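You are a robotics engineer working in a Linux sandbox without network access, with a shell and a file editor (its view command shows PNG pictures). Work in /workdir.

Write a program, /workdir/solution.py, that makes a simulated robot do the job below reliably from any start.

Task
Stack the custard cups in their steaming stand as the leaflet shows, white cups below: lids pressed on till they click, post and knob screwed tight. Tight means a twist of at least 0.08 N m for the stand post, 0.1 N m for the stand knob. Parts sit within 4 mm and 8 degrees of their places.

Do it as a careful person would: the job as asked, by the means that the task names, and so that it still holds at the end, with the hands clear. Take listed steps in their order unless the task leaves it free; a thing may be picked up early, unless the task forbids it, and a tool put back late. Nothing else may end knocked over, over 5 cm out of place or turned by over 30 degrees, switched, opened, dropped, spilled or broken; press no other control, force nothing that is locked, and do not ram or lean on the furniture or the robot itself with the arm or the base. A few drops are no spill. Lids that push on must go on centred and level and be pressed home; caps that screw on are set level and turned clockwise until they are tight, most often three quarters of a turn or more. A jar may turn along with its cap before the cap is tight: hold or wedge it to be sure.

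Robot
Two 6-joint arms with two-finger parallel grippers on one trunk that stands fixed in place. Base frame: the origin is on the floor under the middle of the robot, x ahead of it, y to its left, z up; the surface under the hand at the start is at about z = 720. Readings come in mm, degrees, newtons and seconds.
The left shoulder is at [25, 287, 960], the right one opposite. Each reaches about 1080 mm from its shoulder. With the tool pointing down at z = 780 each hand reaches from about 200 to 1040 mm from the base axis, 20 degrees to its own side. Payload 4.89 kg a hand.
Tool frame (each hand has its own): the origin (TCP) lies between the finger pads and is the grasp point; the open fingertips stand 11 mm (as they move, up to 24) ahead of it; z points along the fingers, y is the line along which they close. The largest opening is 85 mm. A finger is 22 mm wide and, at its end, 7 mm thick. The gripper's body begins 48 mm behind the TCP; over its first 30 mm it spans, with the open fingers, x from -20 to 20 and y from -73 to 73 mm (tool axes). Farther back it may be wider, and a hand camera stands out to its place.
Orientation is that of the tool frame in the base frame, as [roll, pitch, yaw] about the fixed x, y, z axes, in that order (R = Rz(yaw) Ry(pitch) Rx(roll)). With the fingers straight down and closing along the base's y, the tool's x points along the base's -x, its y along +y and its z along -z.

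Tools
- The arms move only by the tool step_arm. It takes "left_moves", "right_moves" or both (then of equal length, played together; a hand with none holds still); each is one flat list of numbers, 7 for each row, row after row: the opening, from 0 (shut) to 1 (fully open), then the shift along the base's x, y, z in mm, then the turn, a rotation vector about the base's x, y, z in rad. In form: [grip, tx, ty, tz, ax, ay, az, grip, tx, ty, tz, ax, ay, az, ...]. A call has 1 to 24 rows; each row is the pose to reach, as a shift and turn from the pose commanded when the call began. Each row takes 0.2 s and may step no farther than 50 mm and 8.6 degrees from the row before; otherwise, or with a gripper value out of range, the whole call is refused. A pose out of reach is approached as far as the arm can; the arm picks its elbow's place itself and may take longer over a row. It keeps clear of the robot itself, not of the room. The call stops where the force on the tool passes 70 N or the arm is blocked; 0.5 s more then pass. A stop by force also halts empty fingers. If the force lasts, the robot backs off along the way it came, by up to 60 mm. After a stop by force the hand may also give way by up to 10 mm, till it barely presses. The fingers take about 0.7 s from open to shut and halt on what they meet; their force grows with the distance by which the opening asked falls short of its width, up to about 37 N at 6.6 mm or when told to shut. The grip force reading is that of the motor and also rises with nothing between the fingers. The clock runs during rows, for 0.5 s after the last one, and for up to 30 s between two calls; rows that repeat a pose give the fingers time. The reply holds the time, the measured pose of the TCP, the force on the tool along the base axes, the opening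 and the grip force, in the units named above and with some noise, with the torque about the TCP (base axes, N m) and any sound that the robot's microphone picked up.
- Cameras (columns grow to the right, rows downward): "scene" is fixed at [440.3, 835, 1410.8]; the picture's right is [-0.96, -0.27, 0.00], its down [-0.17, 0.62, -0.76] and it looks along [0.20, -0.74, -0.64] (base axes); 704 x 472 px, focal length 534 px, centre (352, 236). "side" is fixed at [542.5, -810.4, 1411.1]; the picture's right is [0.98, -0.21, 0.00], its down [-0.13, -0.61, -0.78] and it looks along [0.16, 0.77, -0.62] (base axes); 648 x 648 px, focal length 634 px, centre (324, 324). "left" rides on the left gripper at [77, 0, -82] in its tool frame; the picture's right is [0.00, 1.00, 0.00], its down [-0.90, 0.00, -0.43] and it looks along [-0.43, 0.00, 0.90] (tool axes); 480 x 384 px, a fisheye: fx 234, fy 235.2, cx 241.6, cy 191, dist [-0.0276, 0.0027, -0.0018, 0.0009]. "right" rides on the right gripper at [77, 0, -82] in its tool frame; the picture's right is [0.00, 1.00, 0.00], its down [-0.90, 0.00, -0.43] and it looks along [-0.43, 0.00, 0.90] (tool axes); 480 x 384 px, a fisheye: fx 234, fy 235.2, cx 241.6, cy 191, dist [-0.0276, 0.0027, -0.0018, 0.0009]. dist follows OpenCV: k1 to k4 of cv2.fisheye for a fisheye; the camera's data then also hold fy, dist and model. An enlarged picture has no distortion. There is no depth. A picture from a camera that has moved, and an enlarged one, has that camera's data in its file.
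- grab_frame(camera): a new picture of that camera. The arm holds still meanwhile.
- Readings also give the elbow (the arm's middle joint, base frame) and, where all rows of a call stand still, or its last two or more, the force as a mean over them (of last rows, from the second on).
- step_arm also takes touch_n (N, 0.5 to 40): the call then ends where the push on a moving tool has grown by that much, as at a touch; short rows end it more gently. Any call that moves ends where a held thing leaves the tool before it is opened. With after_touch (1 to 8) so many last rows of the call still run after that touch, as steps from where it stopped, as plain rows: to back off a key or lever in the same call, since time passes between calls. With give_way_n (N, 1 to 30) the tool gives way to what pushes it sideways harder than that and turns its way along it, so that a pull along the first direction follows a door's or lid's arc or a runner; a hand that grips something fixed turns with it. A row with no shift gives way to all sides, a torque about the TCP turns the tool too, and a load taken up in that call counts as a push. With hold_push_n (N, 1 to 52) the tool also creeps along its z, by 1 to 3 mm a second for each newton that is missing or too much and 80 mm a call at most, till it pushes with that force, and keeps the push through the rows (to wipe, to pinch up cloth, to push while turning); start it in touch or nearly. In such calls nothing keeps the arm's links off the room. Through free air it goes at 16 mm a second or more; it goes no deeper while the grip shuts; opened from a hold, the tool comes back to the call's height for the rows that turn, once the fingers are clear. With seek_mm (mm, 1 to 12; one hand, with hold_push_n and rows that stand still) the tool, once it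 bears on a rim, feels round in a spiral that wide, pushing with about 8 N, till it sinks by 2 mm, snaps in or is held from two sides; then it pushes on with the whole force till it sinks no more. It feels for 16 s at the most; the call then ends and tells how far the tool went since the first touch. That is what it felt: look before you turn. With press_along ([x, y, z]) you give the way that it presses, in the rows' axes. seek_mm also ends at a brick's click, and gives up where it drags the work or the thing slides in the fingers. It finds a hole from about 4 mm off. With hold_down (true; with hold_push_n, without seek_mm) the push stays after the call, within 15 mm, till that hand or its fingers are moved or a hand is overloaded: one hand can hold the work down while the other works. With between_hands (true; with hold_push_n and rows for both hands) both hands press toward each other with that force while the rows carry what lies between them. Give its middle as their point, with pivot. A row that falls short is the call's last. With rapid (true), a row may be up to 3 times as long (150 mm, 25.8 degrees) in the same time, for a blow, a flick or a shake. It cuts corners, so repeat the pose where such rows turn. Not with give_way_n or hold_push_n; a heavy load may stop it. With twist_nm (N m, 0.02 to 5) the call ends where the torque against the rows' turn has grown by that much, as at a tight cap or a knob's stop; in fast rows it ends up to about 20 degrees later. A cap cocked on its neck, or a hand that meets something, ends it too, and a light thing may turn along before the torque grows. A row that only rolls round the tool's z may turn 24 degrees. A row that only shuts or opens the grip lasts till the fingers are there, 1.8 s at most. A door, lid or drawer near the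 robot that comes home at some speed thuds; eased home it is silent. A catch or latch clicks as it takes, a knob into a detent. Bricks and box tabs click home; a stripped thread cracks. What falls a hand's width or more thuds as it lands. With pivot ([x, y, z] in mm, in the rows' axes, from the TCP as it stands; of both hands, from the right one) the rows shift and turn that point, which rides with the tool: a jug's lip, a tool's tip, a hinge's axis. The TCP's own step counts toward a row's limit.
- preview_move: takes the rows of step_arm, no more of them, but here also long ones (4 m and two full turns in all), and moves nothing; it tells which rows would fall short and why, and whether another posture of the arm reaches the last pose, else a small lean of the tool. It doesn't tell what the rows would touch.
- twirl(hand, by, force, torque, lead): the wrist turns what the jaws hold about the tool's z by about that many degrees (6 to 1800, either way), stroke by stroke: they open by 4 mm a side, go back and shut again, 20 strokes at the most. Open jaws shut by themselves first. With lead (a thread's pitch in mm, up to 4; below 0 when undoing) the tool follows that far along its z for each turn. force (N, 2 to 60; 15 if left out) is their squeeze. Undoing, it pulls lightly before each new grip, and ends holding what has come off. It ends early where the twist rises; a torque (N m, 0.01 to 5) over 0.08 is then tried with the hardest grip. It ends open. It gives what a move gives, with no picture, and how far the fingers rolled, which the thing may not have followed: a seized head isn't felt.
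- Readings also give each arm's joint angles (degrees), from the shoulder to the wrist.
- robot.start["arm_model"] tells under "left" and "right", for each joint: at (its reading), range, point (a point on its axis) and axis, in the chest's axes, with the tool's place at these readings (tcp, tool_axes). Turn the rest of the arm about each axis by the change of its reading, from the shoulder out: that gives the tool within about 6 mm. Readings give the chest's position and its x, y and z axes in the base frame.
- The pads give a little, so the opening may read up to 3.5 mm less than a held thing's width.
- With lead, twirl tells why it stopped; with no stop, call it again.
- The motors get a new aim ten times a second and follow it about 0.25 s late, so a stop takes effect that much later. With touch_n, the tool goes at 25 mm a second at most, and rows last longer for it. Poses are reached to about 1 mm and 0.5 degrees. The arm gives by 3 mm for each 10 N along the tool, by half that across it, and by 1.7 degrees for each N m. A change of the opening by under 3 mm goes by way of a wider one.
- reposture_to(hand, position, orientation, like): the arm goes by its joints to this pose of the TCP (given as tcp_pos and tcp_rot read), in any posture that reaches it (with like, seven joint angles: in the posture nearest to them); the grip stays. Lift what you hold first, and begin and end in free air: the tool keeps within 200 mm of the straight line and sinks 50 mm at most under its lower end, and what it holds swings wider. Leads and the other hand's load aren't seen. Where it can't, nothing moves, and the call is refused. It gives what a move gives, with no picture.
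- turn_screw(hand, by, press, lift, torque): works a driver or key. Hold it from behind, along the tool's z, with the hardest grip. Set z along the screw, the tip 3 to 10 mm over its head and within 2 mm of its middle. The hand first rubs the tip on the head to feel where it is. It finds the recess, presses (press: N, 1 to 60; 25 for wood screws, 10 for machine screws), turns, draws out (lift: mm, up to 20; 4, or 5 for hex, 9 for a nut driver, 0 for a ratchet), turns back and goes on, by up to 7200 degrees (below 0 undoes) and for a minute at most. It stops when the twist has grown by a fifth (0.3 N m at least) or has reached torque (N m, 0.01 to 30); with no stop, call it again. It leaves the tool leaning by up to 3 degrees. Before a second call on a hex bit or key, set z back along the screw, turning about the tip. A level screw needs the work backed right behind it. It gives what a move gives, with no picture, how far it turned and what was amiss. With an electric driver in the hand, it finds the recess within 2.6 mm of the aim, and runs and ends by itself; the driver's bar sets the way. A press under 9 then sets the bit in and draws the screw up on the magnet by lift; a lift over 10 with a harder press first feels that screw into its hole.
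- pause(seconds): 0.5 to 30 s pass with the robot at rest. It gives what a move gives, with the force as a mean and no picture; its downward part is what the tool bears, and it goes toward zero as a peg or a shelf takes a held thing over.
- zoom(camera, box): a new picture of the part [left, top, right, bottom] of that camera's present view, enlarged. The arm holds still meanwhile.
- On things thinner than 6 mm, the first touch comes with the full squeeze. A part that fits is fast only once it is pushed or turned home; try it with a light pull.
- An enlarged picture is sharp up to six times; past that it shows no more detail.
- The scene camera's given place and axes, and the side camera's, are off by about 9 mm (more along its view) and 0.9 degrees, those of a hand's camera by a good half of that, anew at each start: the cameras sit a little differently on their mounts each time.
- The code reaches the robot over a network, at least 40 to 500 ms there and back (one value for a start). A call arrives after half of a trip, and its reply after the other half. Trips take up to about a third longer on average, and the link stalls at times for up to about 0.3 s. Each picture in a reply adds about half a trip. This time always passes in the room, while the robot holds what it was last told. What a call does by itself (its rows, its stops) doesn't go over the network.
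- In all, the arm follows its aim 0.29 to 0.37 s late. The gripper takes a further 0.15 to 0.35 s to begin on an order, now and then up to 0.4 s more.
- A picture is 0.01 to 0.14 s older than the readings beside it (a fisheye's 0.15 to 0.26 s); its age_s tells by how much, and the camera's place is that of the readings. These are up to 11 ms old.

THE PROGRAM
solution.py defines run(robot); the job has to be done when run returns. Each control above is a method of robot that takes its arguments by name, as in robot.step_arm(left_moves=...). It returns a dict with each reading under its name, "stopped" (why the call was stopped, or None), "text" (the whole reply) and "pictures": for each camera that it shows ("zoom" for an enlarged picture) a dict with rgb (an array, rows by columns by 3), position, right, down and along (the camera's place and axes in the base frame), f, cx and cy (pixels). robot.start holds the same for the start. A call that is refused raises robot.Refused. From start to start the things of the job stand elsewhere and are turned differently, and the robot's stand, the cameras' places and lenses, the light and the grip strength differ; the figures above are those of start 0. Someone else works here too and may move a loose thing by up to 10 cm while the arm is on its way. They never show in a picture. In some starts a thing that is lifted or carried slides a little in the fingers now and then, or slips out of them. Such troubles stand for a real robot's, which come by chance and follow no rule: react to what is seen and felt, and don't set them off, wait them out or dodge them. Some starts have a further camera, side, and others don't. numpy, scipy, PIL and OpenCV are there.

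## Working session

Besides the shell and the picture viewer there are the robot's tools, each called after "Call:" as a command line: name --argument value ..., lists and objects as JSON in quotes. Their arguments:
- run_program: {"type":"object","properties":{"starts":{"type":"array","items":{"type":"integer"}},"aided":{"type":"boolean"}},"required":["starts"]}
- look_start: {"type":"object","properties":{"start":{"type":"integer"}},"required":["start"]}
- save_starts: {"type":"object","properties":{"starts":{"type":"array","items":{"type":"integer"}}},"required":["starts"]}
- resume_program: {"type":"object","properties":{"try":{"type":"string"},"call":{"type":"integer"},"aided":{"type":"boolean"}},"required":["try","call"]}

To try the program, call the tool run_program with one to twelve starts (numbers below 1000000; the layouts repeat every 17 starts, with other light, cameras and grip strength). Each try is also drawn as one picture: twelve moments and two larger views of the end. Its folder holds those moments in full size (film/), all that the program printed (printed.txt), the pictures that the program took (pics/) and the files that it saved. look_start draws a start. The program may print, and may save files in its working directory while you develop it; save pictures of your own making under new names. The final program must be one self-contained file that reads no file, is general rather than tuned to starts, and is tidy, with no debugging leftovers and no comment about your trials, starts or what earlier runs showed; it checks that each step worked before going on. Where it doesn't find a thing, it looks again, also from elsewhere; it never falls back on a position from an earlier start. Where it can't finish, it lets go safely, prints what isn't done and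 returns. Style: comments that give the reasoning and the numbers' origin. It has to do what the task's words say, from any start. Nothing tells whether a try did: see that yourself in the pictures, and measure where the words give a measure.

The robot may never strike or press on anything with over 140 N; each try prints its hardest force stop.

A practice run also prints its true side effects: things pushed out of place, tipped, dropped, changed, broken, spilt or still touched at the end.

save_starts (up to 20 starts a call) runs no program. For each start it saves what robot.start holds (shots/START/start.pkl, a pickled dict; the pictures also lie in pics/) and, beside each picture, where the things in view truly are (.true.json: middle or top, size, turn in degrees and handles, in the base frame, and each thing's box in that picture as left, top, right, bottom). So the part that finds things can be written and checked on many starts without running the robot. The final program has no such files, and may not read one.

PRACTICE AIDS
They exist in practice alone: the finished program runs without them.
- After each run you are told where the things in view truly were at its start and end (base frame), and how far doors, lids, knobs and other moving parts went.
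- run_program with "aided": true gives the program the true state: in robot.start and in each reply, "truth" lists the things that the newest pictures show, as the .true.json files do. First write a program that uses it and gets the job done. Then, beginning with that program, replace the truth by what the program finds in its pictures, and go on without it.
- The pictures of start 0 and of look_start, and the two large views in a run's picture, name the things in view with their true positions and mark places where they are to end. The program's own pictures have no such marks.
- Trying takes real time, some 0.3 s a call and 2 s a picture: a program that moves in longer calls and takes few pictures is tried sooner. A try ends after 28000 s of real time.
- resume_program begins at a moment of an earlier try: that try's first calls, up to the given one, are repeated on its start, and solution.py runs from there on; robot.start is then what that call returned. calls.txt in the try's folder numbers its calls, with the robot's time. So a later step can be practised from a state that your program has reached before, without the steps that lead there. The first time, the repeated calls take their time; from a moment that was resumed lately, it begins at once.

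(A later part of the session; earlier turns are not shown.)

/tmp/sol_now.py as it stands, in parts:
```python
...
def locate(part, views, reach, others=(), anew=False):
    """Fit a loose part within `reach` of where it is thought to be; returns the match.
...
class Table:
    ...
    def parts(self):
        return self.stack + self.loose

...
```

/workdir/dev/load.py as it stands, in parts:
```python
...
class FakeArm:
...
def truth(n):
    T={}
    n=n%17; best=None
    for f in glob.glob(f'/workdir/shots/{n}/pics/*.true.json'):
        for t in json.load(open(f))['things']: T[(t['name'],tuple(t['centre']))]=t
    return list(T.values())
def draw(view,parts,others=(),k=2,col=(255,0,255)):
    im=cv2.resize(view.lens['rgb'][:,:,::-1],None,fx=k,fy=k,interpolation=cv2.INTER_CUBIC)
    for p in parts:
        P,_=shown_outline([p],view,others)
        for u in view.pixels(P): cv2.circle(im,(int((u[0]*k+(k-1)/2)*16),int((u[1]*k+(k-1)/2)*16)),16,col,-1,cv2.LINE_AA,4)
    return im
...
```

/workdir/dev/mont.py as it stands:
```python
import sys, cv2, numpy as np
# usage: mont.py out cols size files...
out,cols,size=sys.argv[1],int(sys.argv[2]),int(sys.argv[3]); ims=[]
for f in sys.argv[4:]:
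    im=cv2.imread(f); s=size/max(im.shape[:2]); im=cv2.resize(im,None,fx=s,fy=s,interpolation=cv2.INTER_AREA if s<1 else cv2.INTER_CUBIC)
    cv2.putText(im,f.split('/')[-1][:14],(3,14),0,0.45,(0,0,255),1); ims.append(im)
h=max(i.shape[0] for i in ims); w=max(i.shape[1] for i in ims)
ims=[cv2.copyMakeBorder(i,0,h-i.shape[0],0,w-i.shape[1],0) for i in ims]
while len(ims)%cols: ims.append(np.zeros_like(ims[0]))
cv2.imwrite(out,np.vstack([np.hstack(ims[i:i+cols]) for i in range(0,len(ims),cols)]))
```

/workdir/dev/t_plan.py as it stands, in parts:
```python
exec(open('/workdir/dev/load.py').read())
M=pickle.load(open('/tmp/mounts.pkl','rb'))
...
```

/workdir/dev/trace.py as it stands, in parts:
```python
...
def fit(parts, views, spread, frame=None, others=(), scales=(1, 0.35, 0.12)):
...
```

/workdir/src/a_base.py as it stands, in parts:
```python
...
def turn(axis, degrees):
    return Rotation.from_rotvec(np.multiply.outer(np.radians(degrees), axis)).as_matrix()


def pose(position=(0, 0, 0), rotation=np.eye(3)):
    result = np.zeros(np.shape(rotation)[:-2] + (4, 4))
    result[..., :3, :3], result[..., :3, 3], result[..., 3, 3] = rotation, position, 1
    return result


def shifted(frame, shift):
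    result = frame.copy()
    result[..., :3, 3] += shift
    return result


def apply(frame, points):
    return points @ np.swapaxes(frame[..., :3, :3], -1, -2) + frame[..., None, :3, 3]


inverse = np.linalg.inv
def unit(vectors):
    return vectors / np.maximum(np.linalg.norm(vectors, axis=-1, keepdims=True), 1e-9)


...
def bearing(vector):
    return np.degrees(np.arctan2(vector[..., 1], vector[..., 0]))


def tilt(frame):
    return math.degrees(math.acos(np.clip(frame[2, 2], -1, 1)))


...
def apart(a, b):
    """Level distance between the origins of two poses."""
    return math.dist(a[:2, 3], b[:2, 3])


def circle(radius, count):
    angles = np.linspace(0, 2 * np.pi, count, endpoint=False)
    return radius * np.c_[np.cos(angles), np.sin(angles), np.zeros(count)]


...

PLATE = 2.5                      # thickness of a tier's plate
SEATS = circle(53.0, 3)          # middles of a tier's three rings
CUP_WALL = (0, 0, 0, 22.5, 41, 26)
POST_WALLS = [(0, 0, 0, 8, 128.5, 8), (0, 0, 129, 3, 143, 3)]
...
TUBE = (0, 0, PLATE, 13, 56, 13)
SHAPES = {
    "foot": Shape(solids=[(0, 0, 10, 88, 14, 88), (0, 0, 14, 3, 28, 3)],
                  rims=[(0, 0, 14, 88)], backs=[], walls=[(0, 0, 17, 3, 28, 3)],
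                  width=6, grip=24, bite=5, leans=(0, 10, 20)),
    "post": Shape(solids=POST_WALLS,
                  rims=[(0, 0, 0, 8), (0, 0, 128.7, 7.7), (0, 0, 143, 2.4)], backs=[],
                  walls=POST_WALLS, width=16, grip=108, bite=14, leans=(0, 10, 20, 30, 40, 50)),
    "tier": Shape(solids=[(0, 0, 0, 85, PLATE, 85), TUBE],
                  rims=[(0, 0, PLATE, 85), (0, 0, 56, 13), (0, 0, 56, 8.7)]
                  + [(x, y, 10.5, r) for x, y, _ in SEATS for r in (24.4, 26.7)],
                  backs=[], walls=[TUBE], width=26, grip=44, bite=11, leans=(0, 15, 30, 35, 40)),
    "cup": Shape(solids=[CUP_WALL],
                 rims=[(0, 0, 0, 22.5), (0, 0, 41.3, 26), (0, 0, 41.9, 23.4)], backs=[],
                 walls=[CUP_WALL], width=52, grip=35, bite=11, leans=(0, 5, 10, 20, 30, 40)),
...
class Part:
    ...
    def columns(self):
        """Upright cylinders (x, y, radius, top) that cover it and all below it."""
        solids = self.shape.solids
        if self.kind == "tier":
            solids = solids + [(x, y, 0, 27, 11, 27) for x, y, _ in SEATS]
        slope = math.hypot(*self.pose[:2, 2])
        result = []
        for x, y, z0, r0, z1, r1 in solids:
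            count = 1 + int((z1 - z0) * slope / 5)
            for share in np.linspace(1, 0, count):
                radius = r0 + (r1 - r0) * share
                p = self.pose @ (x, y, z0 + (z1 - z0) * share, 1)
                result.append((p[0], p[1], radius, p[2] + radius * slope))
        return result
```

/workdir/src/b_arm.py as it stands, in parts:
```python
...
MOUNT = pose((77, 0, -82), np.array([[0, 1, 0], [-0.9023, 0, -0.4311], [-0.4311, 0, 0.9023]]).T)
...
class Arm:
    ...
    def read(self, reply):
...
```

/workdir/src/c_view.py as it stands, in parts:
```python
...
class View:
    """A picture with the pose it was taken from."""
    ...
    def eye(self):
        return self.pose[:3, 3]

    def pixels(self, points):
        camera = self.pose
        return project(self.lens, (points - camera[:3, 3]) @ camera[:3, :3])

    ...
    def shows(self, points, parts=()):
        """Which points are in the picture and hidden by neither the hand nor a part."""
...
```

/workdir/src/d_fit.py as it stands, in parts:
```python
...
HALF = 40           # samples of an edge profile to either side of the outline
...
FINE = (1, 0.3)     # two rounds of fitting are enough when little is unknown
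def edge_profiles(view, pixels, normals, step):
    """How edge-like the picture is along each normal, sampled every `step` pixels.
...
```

```bash
cd /workdir; awk '/> stack_next/{f=1} f' runs/011_start17/trace.txt | cut -c1-230 | head -130
```

```text
  38  105.4 > stack_next
  38  105.4 > take [post@[ 862.  -318.   729.6]t0.1y0.0q0.39] [829.8  52.5 744.5] 36.50
  38  105.4 > close_in post@[ 862.  -318.   729.6]t0.1y0.0q0.39 plan(right,10,0,1.8)
  39  113.1     step_arm r 16r g32  [ 860.2 -318.   958.1] F [-0.1  0.5  0. ] T [0.02, 0.01, 0.02] o 32.2 0.1  
  40  113.1       fit 1 1 post@[ 864.2 -317.9  725.7]t0.1y0.0q0.34 d [-0.   0.1  0.5]
  41  115.6     step_arm r 5r g32  [ 862.6 -318.2  904.4] F [1.6 0.6 0.5] T [0.01, -0.03, -0.04] o 32.2 0.1  
  42  115.6       fit 1 1 post@[ 864.1 -318.2  726.6]t0.2y0.0q0.35 d [-0.1 -0.3  0.9]
  42  115.6       fit 1 2 post@[ 864.2 -318.   726.2]t0.2y0.0q0.33 d [ 0.  -0.2  0.5]
  42  115.6       fit 1 2 post@[ 863.5 -318.1  728. ]t0.0y0.0q0.30 d [-0.8 -0.1  0. ]
  43  117.6     step_arm r 2r g32  [ 862.6 -317.9  898.6] F [ 0.  -0.5 -0.4] T [0.01, 0.03, -0.01] o 32.2 0.0  
  44  120.8     step_arm r 5r g32 {'touch_n': 4} [ 861.2 -318.1  847.4] F [-0.5 -0.4  0. ] T [0.03, -0.04, 0.02] o 32.2 0.1  
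  44  120.8 < close_in True
  44  120.8 > grip right post@[ 863.5 -318.1  728. ]t0.0y0.0q0.30
  45  122.9     step_arm r 4r g8  [ 861.2 -318.   847.5] F [-0.1  0.1  0.1] T [0.0, 0.0, 0.0] o 16.0 22.8  
  46  124.9     step_arm r 5r g8  [ 861.4 -318.3  877.5] F [ 0.5 -0.8 -1.3] T [0.0, 0.01, -0.04] o 16.0 22.4  
  46  124.9 < take right
  47  128.5     step_arm r 12r g8  [ 765.7 -124.2  920.3] F [-1.   0.  -2.9] T [0.0, 0.01, -0.03] o 16.0 22.7  
  48  131.8     step_arm r 12r g8  [827.4  52.5 920.4] F [ 0.1 -0.3  0. ] T [0.0, 0.01, 0.01] o 16.0 23.2  
  48  131.8 > sight_stand right pierced foot@[829.8  52.5 728. ]t0.0y0.0q0.40
  49  131.8       fit 1 1 pierced foot@[830.4  52.8 728. ]t0.0y0.0q0.37 d [0.6 0.2 0. ]
  49  131.8 > sight_load right
  50  131.8       fit 1 1 post@[829.8  53.3 799.6]t1.4y20.0q0.39 d [ 0.4  0.3 -1.3]
  50  131.8 > seat right [830.4  52.8 744.5] 11.50
  51  134.1     step_arm r 2r g8  [824.3  50.8 889.3] F [-0.1  0.  -1.1] T [0.04, 0.0, 0.01] o 16.0 22.7  
  52  135.4     step_arm r 2r g8  [824.8  51.7 881.2] F [-0.1  0.  -0.9] T [0.0, 0.02, 0.02] o 16.0 22.8  
  52  135.4 > lower right [830.4  52.8 744.5]
  53  137.2     step_arm r 2r g8 {'touch_n': 4} [826.8  52.1 866.8] F [ 3.8  1.2 -1.3] T [0.09, -0.15, 0.04] o 16.0 22.9 stopped in row 2 (right hand): the force on the tool changed by as much as was asked; the commanded pose now 
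  53  137.2 < lower 1.63
  54  139.4     step_arm r 6r g8 {'hold_push_n': 8} [827.6  51.9 866.5] F [ 3.  -0.3  5.8] T [0.06, -0.07, 0.02] o 16.0 22.8  
  54  139.4      TEXT 
  54  139.4 < seat True
  55  141.7     step_arm r 3r g32  [827.6  51.9 866.6] F [-0.1  0.2  0.1] T [0.03, 0.05, -0.03] o 32.1 0.0  
  56  143.6     step_arm r 5r g32  [825.4  52.5 928.5] F [-0.4 -0.1  0.8] T [0.0, 0.02, 0.01] o 32.1 0.2  
  56  143.6 > check right post@[830.4  52.8 744.5]t0.0y0.0q0.39
  57  143.6       fit 1 1 post@[831.2  53.2 744.1]t0.8y0.0q0.35 d [ 0.8  0.4 -0.4]
  57  143.6 > screw post@[830.4  52.8 744.5]t0.0y0.0q0.39
  58  147.5     step_arm r 12r g85  [ 717.2 -144.5 1079.5] F [-0.5 -0.5  0.4] T [0.01, -0.02, 0.0] o 84.7 0.0  
  59  150.8     step_arm r 12r g85  [ 499.9 -561.1 1080.6] F [0.8 1.1 0.2] T [0.01, 0.01, 0.04] o 84.7 0.1  
  60  154.2     step_arm l 12r g32  [ 745.8  168.2 1077.1] F [ 0.2 -0.1  0.3] T [0.06, 0.01, -0.01] o 32.4 0.0  
  61  157.3     step_arm l 11r g32  [829.5  52.5 938.1] F [ 0.2 -0.2 -0.3] T [-0.03, 0.0, -0.04] o 32.4 0.0  
  61  157.3 > sight_stand left post@[830.4  52.8 744.5]t0.0y0.0q0.39
  62  157.3       fit 2 1 pierced foot@[830.4  52.7 728. ]t0.0y0.0q0.37 d [ 0.1 -0.   0. ]
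  63  159.1     step_arm l 2r g32  [829.7  52.8 918.9] F [0.  0.  0.2] T [0.01, -0.04, 0.0] o 32.4 0.1  
  64  162.4     step_arm l 5r g32 {'touch_n': 4} [830.7  52.7 865.7] F [-0.1 -0.1 -0.4] T [0.02, 0.01, 0.0] o 32.4 0.0  
  65  227.9     twirl l  {'hand': 'left', 'by': 1800, 'force': 20, 'torque': 0.14, 'lead': 1.0} [830.4  52.9 862.5] F [-0.1  0.   0.1] T [0.04, -0.02, 0.02] o 24.9 0.1  {'fingers rolled': 1050.0, 'strokes': 7}
  65  227.9      TEXT fingers rolled: 1050.0 | strokes: 7
  66  249.9     twirl l  {'hand': 'left', 'by': 1800, 'force': 20, 'torque': 0.14, 'lead': 1.0} [830.1  52.9 862.5] F [-0.2  0.1  0.1] T [0.0, -0.01, 0.01] o 24.5 0.0 the twist at the wrist rose to the torque asked for {'fingers r
  66  249.9      TEXT fingers rolled: 18.0 | strokes: 2 | stopped: the twist at the wrist rose to the torque asked for
  67  251.6     step_arm l 2r g32  [830.1  52.9 862.5] F [-0.1  0.2  0. ] T [-0.01, -0.02, -0.02] o 31.5 0.1  
  68  253.5     step_arm l 5r g32  [830.8  53.6 932.4] F [-1.2 -0.4  0.1] T [-0.01, -0.02, 0.01] o 31.5 0.0  
  68  253.5 > stack_next
  68  253.5 > take [tier@[838.4 259.6 728.1]t1.3y58.7q0.33,tier@[ 830.6 -155.6  729.1]t1.4y58.8q0.36] [830.4  52.7 742. ] 170.50
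  68  253.5 > close_in tier@[838.4 259.6 728.1]t1.3y58.7q0.33 plan(left,35,300,6.7)
  69  258.1     step_arm l 13r g42  [831.2 263.1 871.3] F [-0.3  0.1  1. ] T [-0.01, 0.0, -0.01] o 41.5 0.1  
  70  258.1       fit 1 1 tier@[839.2 260.5 729.2]t0.7y58.8q0.34 d [-0.2  0.   0.3]
  71  261.0     step_arm l 5r g42  [831.2 261.7 821.4] F [1.1 0.3 0.2] T [0.01, -0.01, 0.01] o 41.5 0.0  
  72  261.0       fit 1 1 tier@[839.3 260.8 728.9]t0.7y58.9q0.30 d [ 0.1  0.3 -0.3]
  72  261.0       fit 1 2 tier@[839.3 260.6 729.1]t0.6y58.8q0.32 d [ 0.   0.2 -0.1]
  72  261.0       fit 1 2 tier@[839.5 260.6 728. ]t0.0y58.6q0.30 d [ 0.2 -0.   0. ]
  73  263.4     step_arm l 2r g42  [832.5 261.  812.7] F [ 0.4 -0.2 -0.6] T [-0.01, 0.0, -0.02] o 41.5 0.0  
  74  265.6     step_arm l 2r g42 {'touch_n': 4} [831.8 260.4 786.3] F [ 0.  -0.5 -0.3] T [0.01, 0.0, 0.05] o 41.5 0.0  
  74  265.6 < close_in True
  74  265.6 > grip left tier@[839.5 260.6 728. ]t0.0y58.6q0.30
  75  267.9     step_arm l 4r g18  [831.7 260.6 786.5] F [-0.   0.1  0. ] T [0.02, 0.03, -0.03] o 25.9 34.2  
  76  269.9     step_arm l 5r g18  [832.  260.7 816.4] F [ 0.2 -0.2 -2. ] T [0.0, 0.03, 0.02] o 25.9 34.8  
  76  269.9 < take left
  77  273.4     step_arm l 12r g18  [ 829.7  203.7 1020.3] F [ 0.2  0.4 -1.3] T [0.02, 0.02, 0.03] o 25.9 34.2  
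  78  276.8     step_arm l 12r g18  [ 823.4  -86.6 1021.2] F [ 0.5 -0.2 -1.8] T [-0.04, 0.03, -0.02] o 25.9 34.6  
  78  276.8 > sight_stand left post@[830.4  52.7 744.5]t0.0y0.0q0.37
  79  276.8       fit 2 1 pierced foot@[829.9  53.  728. ]t0.0y0.0q0.32 d [-0.6  0.2  0. ]
  80  280.6     step_arm l 12r g18  [823.4  53.4 991.2] F [ 0.5 -0.2 -1.7] T [-0.03, 0.02, 0.0] o 25.9 33.8  
  80  280.6 > sight_load left
  81  280.6       fit 1 1 tier@[831.1  52.4 934. ]t0.4y52.2q0.33 d [-0.   0.1  1.3]
  81  280.6 > seat left [829.9  53.  742. ] 145.50
  82  282.5     step_arm l 2r g18  [822.8  53.9 956.7] F [-0.5  0.5 -1.8] T [-0.01, 0.03, 0.03] o 25.9 34.2  
  83  283.8     step_arm l 2r g18  [822.5  53.4 948.9] F [ 0.1  0.3 -1.8] T [-0.01, 0.01, -0.03] o 25.9 34.1  
  83  283.8 > lower left [829.9  53.  742. ]
  84  290.9     step_arm l 7r g18 {'touch_n': 4} [821.8  53.8 802.4] F [ 0.7 -0.3 -1.7] T [0.0, -0.01, 0.0] o 25.9 35.0 stopped in row 7 (left hand): the force on the tool changed by as much as was asked; the commanded pose now li
  84  290.9 < lower 3.19
  85  308.4     step_arm l 6r g18 {'hold_push_n': 8, 'seek_mm': 3} [823.1  54.8 801.1] F [-0.1 -0.1  5.5] T [-0.01, 0.03, -0.06] o 25.9 34.1  {'the left tool went since the first touch': [0.9, 1.0, -1.3]}
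  85  308.4      TEXT the left tool went since the first touch: [0.9, 1.0, -1.3]
  85  308.4 > lower left [831.   53.6 742. ]
  86  309.7     step_arm l 2r g18 {'touch_n': 4} [822.9  54.8 801. ] F [ 0.3 -0.6  0.5] T [0.03, -0.11, -0.04] o 25.9 34.2 stopped in row 2 (left hand): the force on the tool changed by as much as was asked; the commanded pose now
  86  309.7 < lower 1.93
  86  309.7 < seat True
  87  311.6     step_arm l 3r g42  [822.9  54.8 801. ] F [0.1 0.1 0.1] T [-0.01, -0.02, -0.01] o 42.6 0.1  
  88  314.2     step_arm l 8r g42  [ 823.8   55.3 1001.2] F [ 0.3 -0.1  0.4] T [0.02, 0.0, 0.02] o 42.6 0.0  
  88  314.2 > check left tier@[829.9  53.  742. ]t0.0y171.5q0.33
  89  314.2       fit 1 1 tier@[829.9  53.2 743.8]t0.4y173.0q0.37 d [0.1 0.3 1.8]
  89  314.2 > stack_next
  89  314.2 > take [white cup@[604.   -3.1 729. ]t0.7y-0.0q0.37,white cup@[693.4 126.7 729.9]t2.3y-0.1q0.36,white cup@[824.3 398.9 729.9]t1.7y-0.0q0.34] [862.8  94.5 744.5] 33
  89  314.2 > close_in white cup@[824.3 398.9 729.9]t1.7y-0.0q0.34 plan(left,-5,10,1.4)
  90  321.1     step_arm l 17r g68  [824.9 400.6 858.6] F [-0.2  0.7  0.3] T [0.01, -0.01, 0.01] o 68.5 0.0  
  91  321.1       fit 1 1 white cup@[825.1 400.  730.1]t0.8y0.0q0.38 d [-0.3 -0.4  0.3]
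  92  323.7     step_arm l 5r g68  [826.5 400.4 807.9] F [ 0.3 -0.4  0.1] T [0.0, 0.02, 0.01] o 68.5 0.0  
  93  323.7       fit 1 1 cup@[825.  399.9 729.5]t0.7y0.0q0.37 d [-0.1 -0.2 -0.6]
  93  323.7       fit 1 2 white cup@[825.2 400.  729.5]t0.7y0.0q0.35 d [ 0.1 -0.1 -0.6]
  93  323.7       fit 1 2 white cup@[826.2 400.  728. ]t0.0y0.0q0.29 d [1. 0. 0.]
  94  325.6     step_arm l 2r g68  [827.4 399.8 798. ] F [ 0.8 -1.1 -0.6] T [-0.01, 0.01, 0.01] o 68.5 0.1  
  95  327.8     step_arm l 2r g68 {'touch_n': 4} [827.5 399.8 773. ] F [0.7 0.5 0.6] T [0.01, -0.01, 0.01] o 68.5 0.1  
  95  327.8 < close_in True
  95  327.8 > grip left white cup@[826.2 400.  728. ]t0.0y0.0q0.29
  96  330.1     step_arm l 4r g44  [827.5 400.  773.3] F [-0.5  0.5  1.4] T [-0.01, -0.02, -0.03] o 51.8 26.9  
  97  332.1     step_arm l 5r g44  [826.3 400.  802.7] F [ 0.7 -0.3 -1.6] T [0.02, -0.05, -0.02] o 51.8 27.4  
  97  332.1 < take left
  98  336.9     step_arm l 18r g44  [863.6  94.5 842.1] F [-0.2 -0.1 -0.7] T [0.0, -0.02, 0.0] o 51.8 27.5  
  98  336.9 > sight_stand left tier@[829.9  53.  742. ]t0.0y171.5q0.33
  99  336.9       fit 3 1 pierced foot@[830.4  54.4 728. ]t0.0y0.7q0.23 d [0.5 1.4 0. ]
  99  336.9       fit 1 1 tier@[829.6  53.6 742. ]t0.0y172.2q0.20 d [-0.8 -0.8  0. ]
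  99  336.9 > sight_load left
 100  336.9       fit 1 1 white cup@[861.4  94.2 797.9]t0.6y1.6q0.37 d [-0.9 -0.3  1.1]
 100  336.9 > seat left [862.   95.5 744.5] 8
 101  339.3     step_arm l 2r g44  [863.8  95.8 808.3] F [-0.2  0.8 -0.9] T [0.0, 0.04, 0.0] o 51.8 27.0  
 102  340.6     step_arm l 2r g44  [863.7  96.  800.8] F [-0.6  0.9 -1.2] T [0.0, -0.04, -0.01] o 51.8 27.1  
 102  340.6 > lower left [862.   95.5 744.5]
 103  342.1     step_arm l 2r g44 {'touch_n': 4} [864.2  96.1 793.5] F [-0.1 -0.2  0.8] T [0.0, 0.01, 0.02] o 51.8 27.4 stopped in row 2 (left hand): the force on the tool changed by as much as was asked; the commanded pose now li
 103  342.1 < lower 4.77
 103  342.1 < seat False
 104  344.1     step_arm l 5r g44  [864.1  96.2 821.2] F [ 0.4 -0.5 -1.5] T [-0.01, -0.02, -0.01] o 51.8 27.1  
 105  346.0     step_arm l 3r g44  [863.9  96.3 841.7] F [ 0.2  0.1 -1.3] T [0.0, -0.04, 0.0] o 51.8 27.4  
 105  346.0 > sight_stand left tier@[829.6  53.6 742. ]t0.0y172.2q0.20
 106  346.0       fit 3 1 pierced foot@[830.5  54.6 728. ]t0.0y0.8q0.27 d [0.1 0.2 0. ]
 106  346.0       fit 1 1 tier@[829.7  53.7 742. ]t0.0y172.2q0.22 d [ 0.  -0.1  0. ]
 106  346.0 > sight_load left
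 107  346.0       fit 1 1 white cup@[862.1  96.  797.5]t0.2y2.5q0.37 d [-0.1 -0.1  0. ]
 107  346.0 > seat left [862.2  95.6 744.5] 8
 108  348.5     step_arm l 2r g44  [863.5  96.1 809.3] F [ 0.  0. -1.] T [-0.02, 0.02, 0.01] o 51.8 27.6  
 109  349.8     step_arm l 2r g44  [863.6  96.1 800.6] F [-0.2  0.  -2. ] T [-0.02, 0.01, 0.04] o 51.8 27.7  
 109  349.8 > lower left [862.2  95.6 744.5]
 110  351.3     step_arm l 2r g44 {'touch_n': 4} [864.5  96.1 793.4] F [ 0.2 -0.1  0.9] T [-0.02, 0.02, 0.01] o 51.8 27.1 stopped in row 2 (left hand): the force on the tool changed by as much as was asked; the commanded pose now 
```

```bash
cd /workdir && grep -h "lower [0-9-]\|check\|^ *[0-9]* *[0-9.]* *fit 1 1 \(post\|tier\)" runs/011_start{1,5}/trace.txt | cut -c1-130 | grep -A1 "lower\|check" | grep -v "^--" | head -70; python - <<'EOF'
import json,glob
seen=set()
for f in glob.glob('/workdir/shots/1/pics/*.true.json'):
    for t in json.load(open(f))['things']:
        if t['name'] not in seen: seen.add(t['name']); print({k:v for k,v in t.items() if k!='box'})
EOF
cd runs/011_start17; python ../../dev/mont.py /tmp/a.png 4 400 v0079.jpg v0081.jpg v0089.jpg v0093.jpg v0099.jpg v0100.jpg v0072.jpg v0049.jpg
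```

```text
  55  137.6 < lower 1.83
  58  143.7 > check right post@[828.1 140.4 744.5]t0.0y0.0q0.34
  59  143.7       fit 1 1 post@[828.9 140.4 745.3]t0.3y-0.0q0.39 d [ 0.8 -0.   0.8]
  86  288.0 < lower 3.01
  88  298.1 < lower 0.00
  90  302.3 > check right tier@[828.  140.3 742. ]t0.0y173.3q0.32
  91  302.3       fit 1 1 tier@[828.  140.  743.6]t0.5y170.7q0.20 d [-0.1 -0.4  1.6]
 108  340.1 < lower 13.20
 111  343.6       fit 1 1 tier@[827.  139.5 742. ]t0.0y164.5q0.20 d [-0.1  0.4  0. ]
 115  348.3 < lower 11.50
 118  351.8       fit 1 1 tier@[826.9 139.2 742. ]t0.0y161.0q0.23 d [-0.2 -0.4  0. ]
 122  356.7 < lower 4.62
 129  371.0 < lower 1.18
 153  437.7       fit 1 1 tier@[827.1 139.5 742. ]t0.0y161.0q0.22 d [0.  0.2 0. ]
 157  442.5 < lower 4.55
 160  446.0       fit 1 1 tier@[826.8 139.4 742. ]t0.0y161.0q0.22 d [0.1 0.  0. ]
 164  450.9 < lower 4.81
 167  454.4       fit 1 1 tier@[827.1 139.1 742. ]t0.0y160.7q0.22 d [ 0.1 -0.3  0. ]
 171  459.3 < lower 4.98
 178  473.4 < lower 1.23
 202  541.6       fit 1 1 tier@[827.1 139.1 742. ]t0.0y160.7q0.23 d [ 0. -0.  0.]
 206  546.6 < lower 4.59
 209  550.1       fit 1 1 tier@[827.1 139.1 742. ]t0.0y160.4q0.22 d [ 0.  -0.2  0. ]
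 213  554.8 < lower 10.31
 216  558.3       fit 1 1 tier@[827.3 138.8 742. ]t0.0y160.0q0.23 d [ 0.1 -0.1  0. ]
 220  563.1 < lower 4.50
 227  577.7 < lower 1.48
 251  639.3       fit 1 1 tier@[827.4 138.7 742. ]t0.0y160.1q0.23 d [ 0.2 -0.   0. ]
 255  644.1 < lower 4.70
 258  647.6       fit 1 1 tier@[827.3 139.  742. ]t0.0y159.8q0.22 d [-0.1 -0.   0. ]
 262  652.5 < lower 4.90
 265  656.0       fit 1 1 tier@[827.4 139.  742. ]t0.0y159.9q0.22 d [0.1 0.1 0. ]
 269  660.9 < lower 4.82
 276  675.5 < lower 1.37
  40  109.0       fit 1 1 post@[ 918.  -230.1  726.5]t0.5y0.0q0.29 d [-0.2  0.   1. ]
  53  130.7 < lower 2.26
  56  136.9 > check right post@[878.  139.8 744.5]t0.0y0.0q0.37
  57  136.9       fit 1 1 post@[878.3 140.4 745.8]t0.1y0.0q0.39 d [0.3 0.7 1.3]
  82  273.1 < lower 37.48
  84  283.0 < lower 2.68
  86  291.1 < lower 2.32
  88  295.1 > check left tier@[878.3 140.2 742. ]t0.0y173.7q0.32
  89  295.1       fit 1 1 tier@[877.7 140.4 743.7]t0.9y168.1q0.26 d [-0.6  0.2  1.7]
 120  370.1 < lower 13.71
 123  373.4       fit 1 1 tier@[877.  140.1 742. ]t0.0y166.2q0.21 d [-0.4 -0.1  0. ]
 127  377.6 < lower 11.02
 130  380.9       fit 1 1 tier@[877.3 140.2 742. ]t0.0y164.9q0.23 d [ 0.   0.3 -0. ]
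 134  385.2 < lower 5.05
 141  400.6 < lower 1.39
 164  464.2       fit 1 1 tier@[877.2 140.3 742. ]t0.0y165.0q0.23 d [-0.1  0.1  0. ]
 168  468.6 < lower 4.86
 171  471.9       fit 1 1 tier@[877.3 140.1 742. ]t0.0y165.1q0.24 d [0.  0.2 0. ]
 175  476.3 < lower 4.79
 178  479.7       fit 1 1 tier@[876.8 140.3 742. ]t0.0y165.1q0.24 d [-0.1 -0.1 -0. ]
 182  484.1 < lower 4.82
 189  498.7 < lower 1.08
 213  566.4       fit 1 1 tier@[877.2 140.2 742. ]t0.0y165.0q0.23 d [-0.1  0.1  0. ]
 217  570.8 < lower 5.04
 220  574.2       fit 1 1 tier@[877.4 140.2 742. ]t0.0y165.0q0.23 d [ 0.   0.1 -0. ]
 224  578.5 < lower 4.65
 227  581.9       fit 1 1 tier@[877.3 140.2 742. ]t0.0y164.9q0.24 d [-0.  0. -0.]
 231  586.0 < lower 10.71
 238  600.9 < lower 0.91
{'name': 'stand foot', 'centre': [828.0, 140.0, 742.0], 'size': [176.0, 176.0, 28.0], 'yaw': -90.0, 'tilt': 0, 'foot_top_z': [728.0, 756.0]}
{'name': 'cup tier', 'centre': [833.0, 348.0, 756.0], 'size': [170.0, 166.0, 56.0], 'yaw': -90.0, 'tilt': 0, 'foot_top_z': [728.0, 784.0]}
{'name': 'vanilla custard cup', 'centre': [687.0, 288.0, 749.0], 'size': [52.0, 52.0, 42.0], 'yaw': 113.0, 'tilt': 0, 'foot_top_z': [728.0, 770.0]}
{'name': 'chocolate custard cup', 'centre': [690.0, -1.0, 749.0], 'size': [52.0, 52.0, 42.0], 'yaw': -90.0, 'tilt': 0, 'foot_top_z': [728.0, 770.0]}
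{'name': 'drip cover', 'centre': [660.0, 475.0, 737.0], 'size': [166.0, 162.0, 18.0], 'yaw': -90.0, 'tilt': 0, 'foot_top_z': [728.0, 746.0]}
{'name': 'stand post', 'centre': [868.0, -230.0, 799.0], 'size': [16.0, 16.0, 143.0], 'yaw': -90.0, 'tilt': 0, 'foot_top_z': [728.0, 871.0]}
{'name': 'cup lid', 'centre': [606.0, 305.0, 734.0], 'size': [60.0, 60.0, 12.0], 'yaw': -90.0, 'tilt': 0, 'foot_top_z': [728.0, 740.0]}
```

View /tmp/a.png

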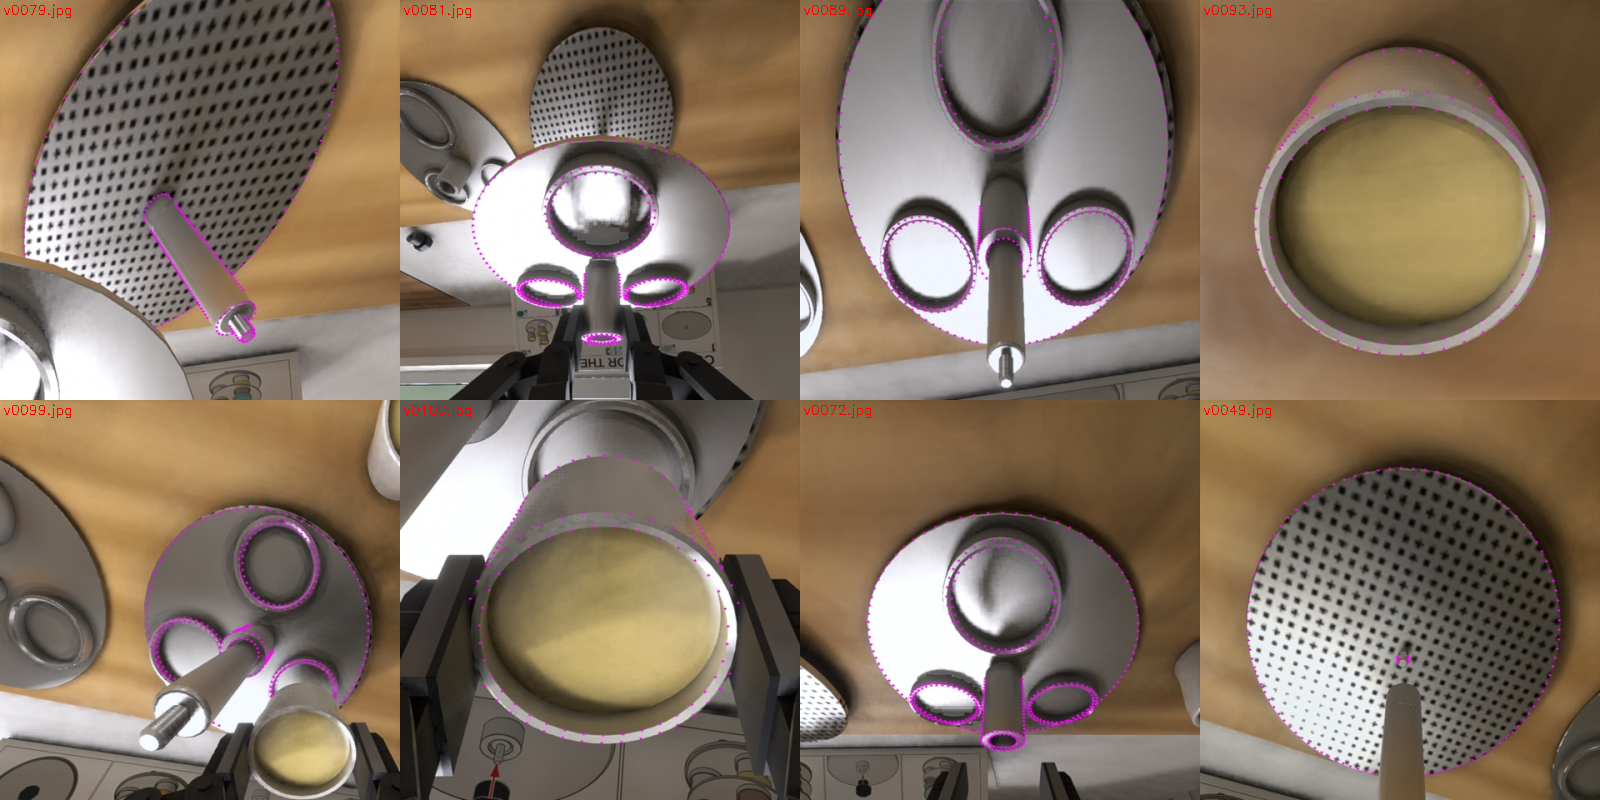

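```bash
cd /workdir && cat >> dev/load.py <<'EOF'
def runviews(r):
    """n -> View (with .parts,.others as they were thought to be when the picture was taken)"""
    d=f'/workdir/runs/{r}'; calls=[l.split() for l in open(d+'/calls.txt') if l[0].isdigit()]
    z=[int(c[0]) for c in calls if c[-1]=='zoom']; pics=sorted(glob.glob(d+'/pics/*_zoom.png'),key=lambda f:int(f.split('/')[-1].split('_')[0])); out={}
    for n,f in zip(z,pics):
        if not os.path.exists(f'{d}/v{n:04d}.pkl'): continue
        s=pickle.load(open(f'{d}/v{n:04d}.pkl','rb')); a=FakeArm(s.get('side','?')); a.pose=s['tool']; a.opening=s['opening']; a.mount=s['mount']
        class Lazy(dict):
            def __missing__(self,k):
                if k=='rgb': self[k]=cv2.imread(self['file'])[:,:,::-1].copy(); return self[k]
                raise KeyError(k)
        v=View(Lazy(s['lens'],file=f),a); v.n=n; v.run=r
        v.parts=[Part(p[0],p[1]) for p in s['parts']]; v.others=[Part(p[0],p[1]) for p in s['others']]; v.calibrated=not np.allclose(a.mount,MOUNT)
        out[n]=v
    return out
EOF
cat > dev/t_dims.py <<'EOF'
exec(open('/workdir/dev/load.py').read())
kind=sys.argv[1]; runs=sys.argv[2:]
shape=SHAPES[kind]; groups=[]
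for r in runs:
    V=runviews(r); n0=int(r.split('start')[1]); T=[t for t in truth(n0) if kind in t['name'].split()[-1] and t['tilt']<1]
    for v in V.values():
        if v.calibrated and len(v.parts)==1 and v.parts[0].kind==kind and v.parts[0].pose[2,3]<733 and tilt(v.parts[0].pose)<4:
            p=v.parts[0]; lev=728 if p.pose[2,3]>724 else 720
            p.pose=pose((*p.pose[:2,3],lev),turn(Z,bearing(p.pose[:3,0])))
            g=[g for g in groups if g[0][0].run==r and apart(g[1].pose,p.pose)<4 and abs(g[0][-1].n-v.n)<12]
            if g: g[0][0].append(v)
            else: groups.append(([v],p))
print(len(groups),sum(len(g[0]) for g in groups))
print(np.mean([fit([p],vs,(3,3,0,0,0,2*(kind=='tier')),others=vs[0].others) for vs,p in groups]))
D=np.arange(-3,3.01,0.1); ims=[]
rims=shape.rims+shape.backs
if kind=='tier': sets=[[r] for r in rims[:3]]+[rims[3::2],rims[4::2]]
else: sets=[[r] for r in rims]
for rs in sets:
    tot=np.zeros((len(D),len(D))); cnt=0
    for vs,p in groups:
        for v in vs:
            for rim in rs:
                sp=circle(1,60)
                if rim in shape.backs: sp=sp[sp@(apply(inverse(p.pose),v.eye[None])[0]-rim[:3])<rim[3]]
                P=apply(p.pose,sp*rim[3]+rim[:3]); ok=v.shows(P,[p,*v.others]); sp=sp[ok]; P=P[ok]
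                if len(P)<5: continue
                R=sp@p.pose[:3,:3].T; px=v.pixels(P); N=unit(v.pixels(P+0.1*np.cross(Z,R))-px)[:,::-1]*(1,-1)
                sr=((v.pixels(P+R)-px)*N).sum(1); sz=((v.pixels(P+Z)-px)*N).sum(1)
                step=max(0.5,np.abs(np.c_[sr,sz]).max()*4/HALF); tab=edge_profiles(v,px,N,step)
                c=((D[None,:,None]*sr+D[:,None,None]*sz)/step+HALF).round().astype(int).clip(0,2*HALF)
                tot+=tab[np.arange(len(P)),c].sum(-1); cnt+=len(P)
    tot/=cnt; pk=(tot==maximum_filter(tot,7)); ii=np.argwhere(pk); ii=ii[np.argsort(-tot[pk])][:3]
    print(rs[0][2:],[(round(rs[0][2]+D[i],1),round(rs[0][3]+D[j],1),round(tot[i,j],2)) for i,j in ii])
    ims.append(cv2.resize(cv2.applyColorMap(np.uint8((tot[::-1]/0.5).clip(0,1)*255),cv2.COLORMAP_JET),None,fx=4,fy=4))
cv2.imwrite(f'/tmp/dims_{kind}.png',np.hstack(ims))
EOF
for k in cup tier post; do python dev/t_dims.py $k 011_start1 011_start5 011_start17 009_start1 2>&1 | sed 's/np.float64//g'; done; python - <<'EOF'
import cv2,numpy as np
I=[cv2.imread(f'/tmp/dims_{k}.png') for k in ('cup','tier','post')]; w=max(i.shape[1] for i in I)
cv2.imwrite('/tmp/a.png',np.vstack([cv2.copyMakeBorder(i,0,4,0,w-i.shape[1],0) for i in I]))
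EOF
```

```text
12 23
0.26945752277970314
(0, 22.5) [((1.7), (23.4), (0.34)), ((1.2), (23.3), (0.34)), ((2.3), (23.5), (0.34))]
(41.3, 26) [((41.9), (23.6), (0.42)), ((41.5), (26.2), (0.41)), ((43.1), (25.3), (0.35))]
(41.9, 23.4) [((42.0), (23.6), (0.42)), ((41.9), (23.6), (0.42)), ((41.5), (26.2), (0.41))]
3 6
0.317220797141393
(2.5, 85) [((3.2), (85.1), (0.41)), ((1.6), (86.4), (0.27)), ((-0.5), (82.0), (0.02))]
(56, 13) [((55.9), (12.8), (0.34)), ((53.7), (10.9), (0.27)), ((57.5), (10.4), (0.24))]
(56, 8.7) [((55.7), (8.7), (0.49)), ((53.6), (10.8), (0.27)), ((57.4), (10.1), (0.26))]
(10.5, 24.4) [((11.3), (27.3), (0.29)), ((11.7), (27.4), (0.29)), ((12.6), (26.1), (0.28))]
(10.5, 26.7) [((11.5), (27.5), (0.29)), ((12.7), (26.1), (0.29)), ((9.9), (25.3), (0.28))]
4 8
0.33088210225105286
(0, 8) [((2.9), (8.1), (0.22)), ((0.7), (7.5), (0.21)), ((-0.4), (8.0), (0.2))]
(128.7, 7.7) [((128.4), (7.9), (0.28)), ((129.5), (7.0), (0.26)), ((131.5), (9.1), (0.11))]
(143, 2.4) [((143.2), (1.8), (0.35)), ((142.4), (3.0), (0.22)), ((141.6), (0.1), (0.2))]
```

View /tmp/a.png

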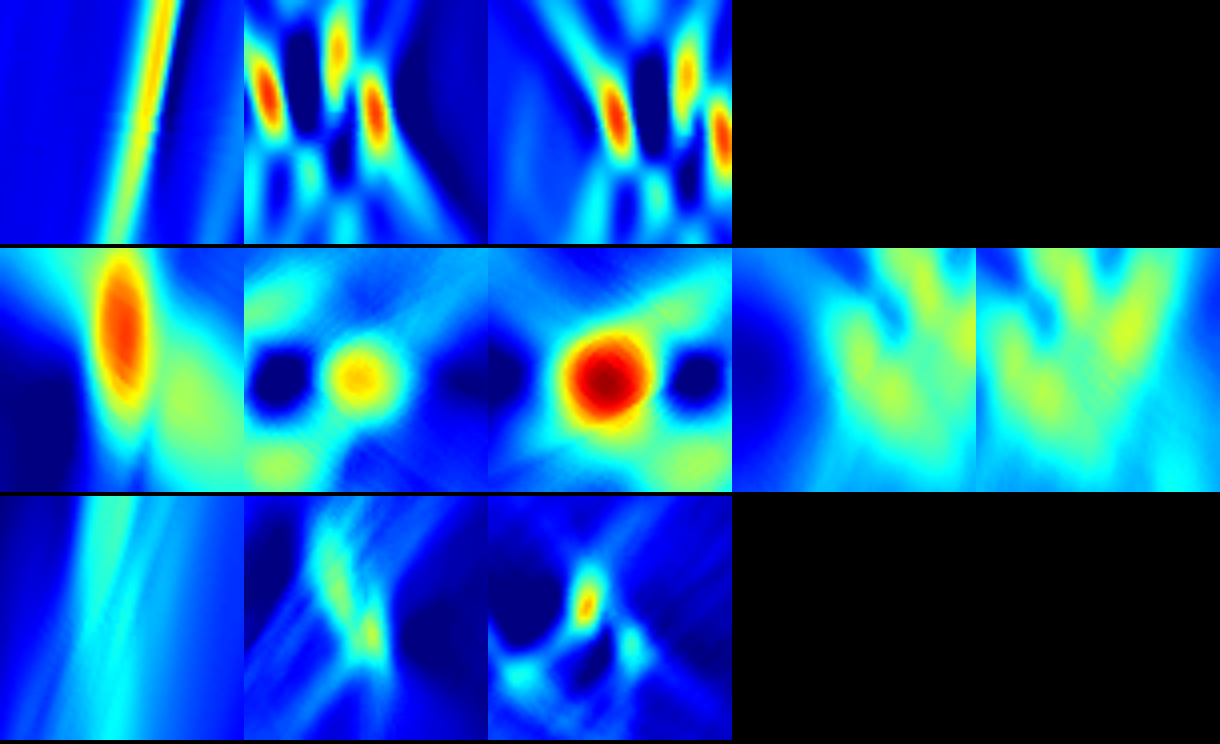

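```bash
cd /workdir && python - <<'EOF'
p='src/a_base.py'; s=open(p).read()
s=s.replace("PLATE = 2.5   ","PLATE = 4.0   ")
s=s.replace("CUP_WALL = (0, 0, 0, 22.5, 41, 26)","CUP_WALL = (0, 0, 0, 23, 41, 26.1)")
s=s.replace("rims=[(0, 0, 0, 22.5), (0, 0, 41.3, 26), (0, 0, 41.9, 23.4)]","rims=[(0, 0, 0, 23), (0, 0, 41.5, 26.1), (0, 0, 42, 23.5)]")
s=s.replace("(0, 0, 128.7, 7.7), (0, 0, 143, 2.4)]","(0, 0, 128.5, 7.9), (0, 0, 143, 1.9)]")
s=s.replace("rims=[(0, 0, PLATE, 85), (0, 0, 56, 13), (0, 0, 56, 8.7)]","rims=[(0, 0, 3.5, 85), (0, 0, 56, 12.9), (0, 0, 56, 8.7)]")
s=s.replace("[(x, y, 10.5, r) for x, y, _ in SEATS for r in (24.4, 26.7)]","[(x, y, 11.4, r) for x, y, _ in SEATS for r in (24.5, 27.4)]")
s=s.replace("solids=[(0, 0, 0, 85, PLATE, 85), TUBE]","solids=[(0, 0, 0, 85, 3.5, 85), TUBE]")
s=s.replace("[(x, y, 0, 27, 11, 27) for x, y, _ in SEATS]","[(x, y, 0, 27.5, 12.5, 27.5) for x, y, _ in SEATS]")
open(p,'w').write(s)
EOF
for k in cup tier post; do python dev/t_dims.py $k 011_start1 011_start5 011_start17 009_start1 2>&1 | sed 's/np.float64//g'; done
cat > /tmp/t.py <<'EOF'
exec(open('/workdir/dev/load.py').read())
ims=[]
for r in ('011_start1','011_start5','011_start17'):
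    V=runviews(r)
    for v in V.values():
        if v.calibrated and len(v.parts)==1 and v.parts[0].kind in('cup','tier','post') and v.parts[0].pose[2,3]<733:
            p=v.parts[0]; q=locate(p,[v],4,v.others); print(r,v.n,p.kind,p.pose[:3,3],round(tilt(p.pose),1),round(q,2))
V=runviews('011_start17')
for n in (72,99):
    v=V[n]
    if n==99:
        v.parts[2].pose=shifted(v.parts[2].pose,2*Z); print(fit(v.parts,[v],(8,8,0,0,0,10),v.parts[0].pose,v.others),[p.pose[:3,3] for p in v.parts])
        print(fit(v.parts[2:],[v],(1.5,1.5,0,0,0,2),others=v.parts+v.others,scales=FINE),v.parts[2].pose[:3,3])
    ims.append(cv2.resize(draw(v,v.parts,v.parts+v.others,2),(800,800)))
cv2.imwrite('/tmp/a.png',np.hstack(ims))
EOF
python /tmp/t.py | awk 'NR%3==0 || !/start/'
```

```text
12 23
0.3457410087188085
(0, 23) [((1.7), (23.4), (0.34)), ((1.2), (23.3), (0.34)), ((2.4), (23.5), (0.34))]
(41.5, 26.1) [((41.9), (23.6), (0.42)), ((41.5), (26.2), (0.41)), ((41.6), (26.2), (0.41))]
(42, 23.5) [((42.1), (23.6), (0.42)), ((42.0), (23.6), (0.42)), ((41.5), (26.2), (0.41))]
3 6
0.347639262676239
(3.5, 85) [((3.5), (84.9), (0.41)), ((1.9), (86.2), (0.27)), ((6.4), (87.9), (0.11))]
(56, 12.9) [((55.8), (12.7), (0.35)), ((53.7), (10.8), (0.28)), ((57.5), (10.3), (0.24))]
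(56, 8.7) [((55.9), (8.6), (0.49)), ((53.9), (10.9), (0.28)), ((57.6), (10.2), (0.25))]
(11.4, 24.5) [((11.7), (27.5), (0.31)), ((12.8), (26.2), (0.3)), ((11.4), (24.6), (0.28))]
(11.4, 27.4) [((11.8), (27.5), (0.32)), ((12.5), (26.2), (0.3)), ((13.6), (25.6), (0.28))]
4 8
0.3787320554256439
(0, 8) [((2.3), (8.1), (0.23)), ((1.5), (8.0), (0.23)), ((0.9), (7.9), (0.23))]
(128.5, 7.9) [((128.1), (7.9), (0.33)), ((129.1), (7.0), (0.31)), ((127.8), (5.7), (0.12))]
(143, 1.9) [((143.1), (1.9), (0.46)), ((141.9), (3.0), (0.23)), ((141.3), (0.1), (0.17))]
011_start1 73 tier [848.23 -58.84 727.6 ] 0.4 0.39
011_start1 97 cup [689.49 121.14 728.63] 0.2 0.37
011_start1 193 cup [680.3   79.55 729.03] 0.1 0.36
011_start1 244 cup [679.83  79.36 728.66] 0.1 0.37
011_start5 69 tier [879.59 446.21 728.05] 0.5 0.35
011_start5 93 cup [737.17 304.93 730.71] 7.0 0.03
011_start5 156 cup [835.41 323.64 728.53] 0.1 0.39
011_start5 206 cup [741.83 110.18 728.6 ] 0.2 0.41
011_start17 70 tier [839.1  260.56 728.5 ] 0.3 0.35
011_start17 93 cup [825.86 400.03 728.49] 0.1 0.39
011_start17 165 cup [650.32  80.1  728.79] 0.4 0.37
011_start17 193 cup [650.69  79.82 728.55] 0.2 0.38
0.2661668658256531 [array([830.45,  54.07, 728.  ]), array([830.45,  54.07, 744.5 ]), array([830.45,  54.07, 744.  ])]
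0.289033979177475 [830.03  53.49 744.  ]
```

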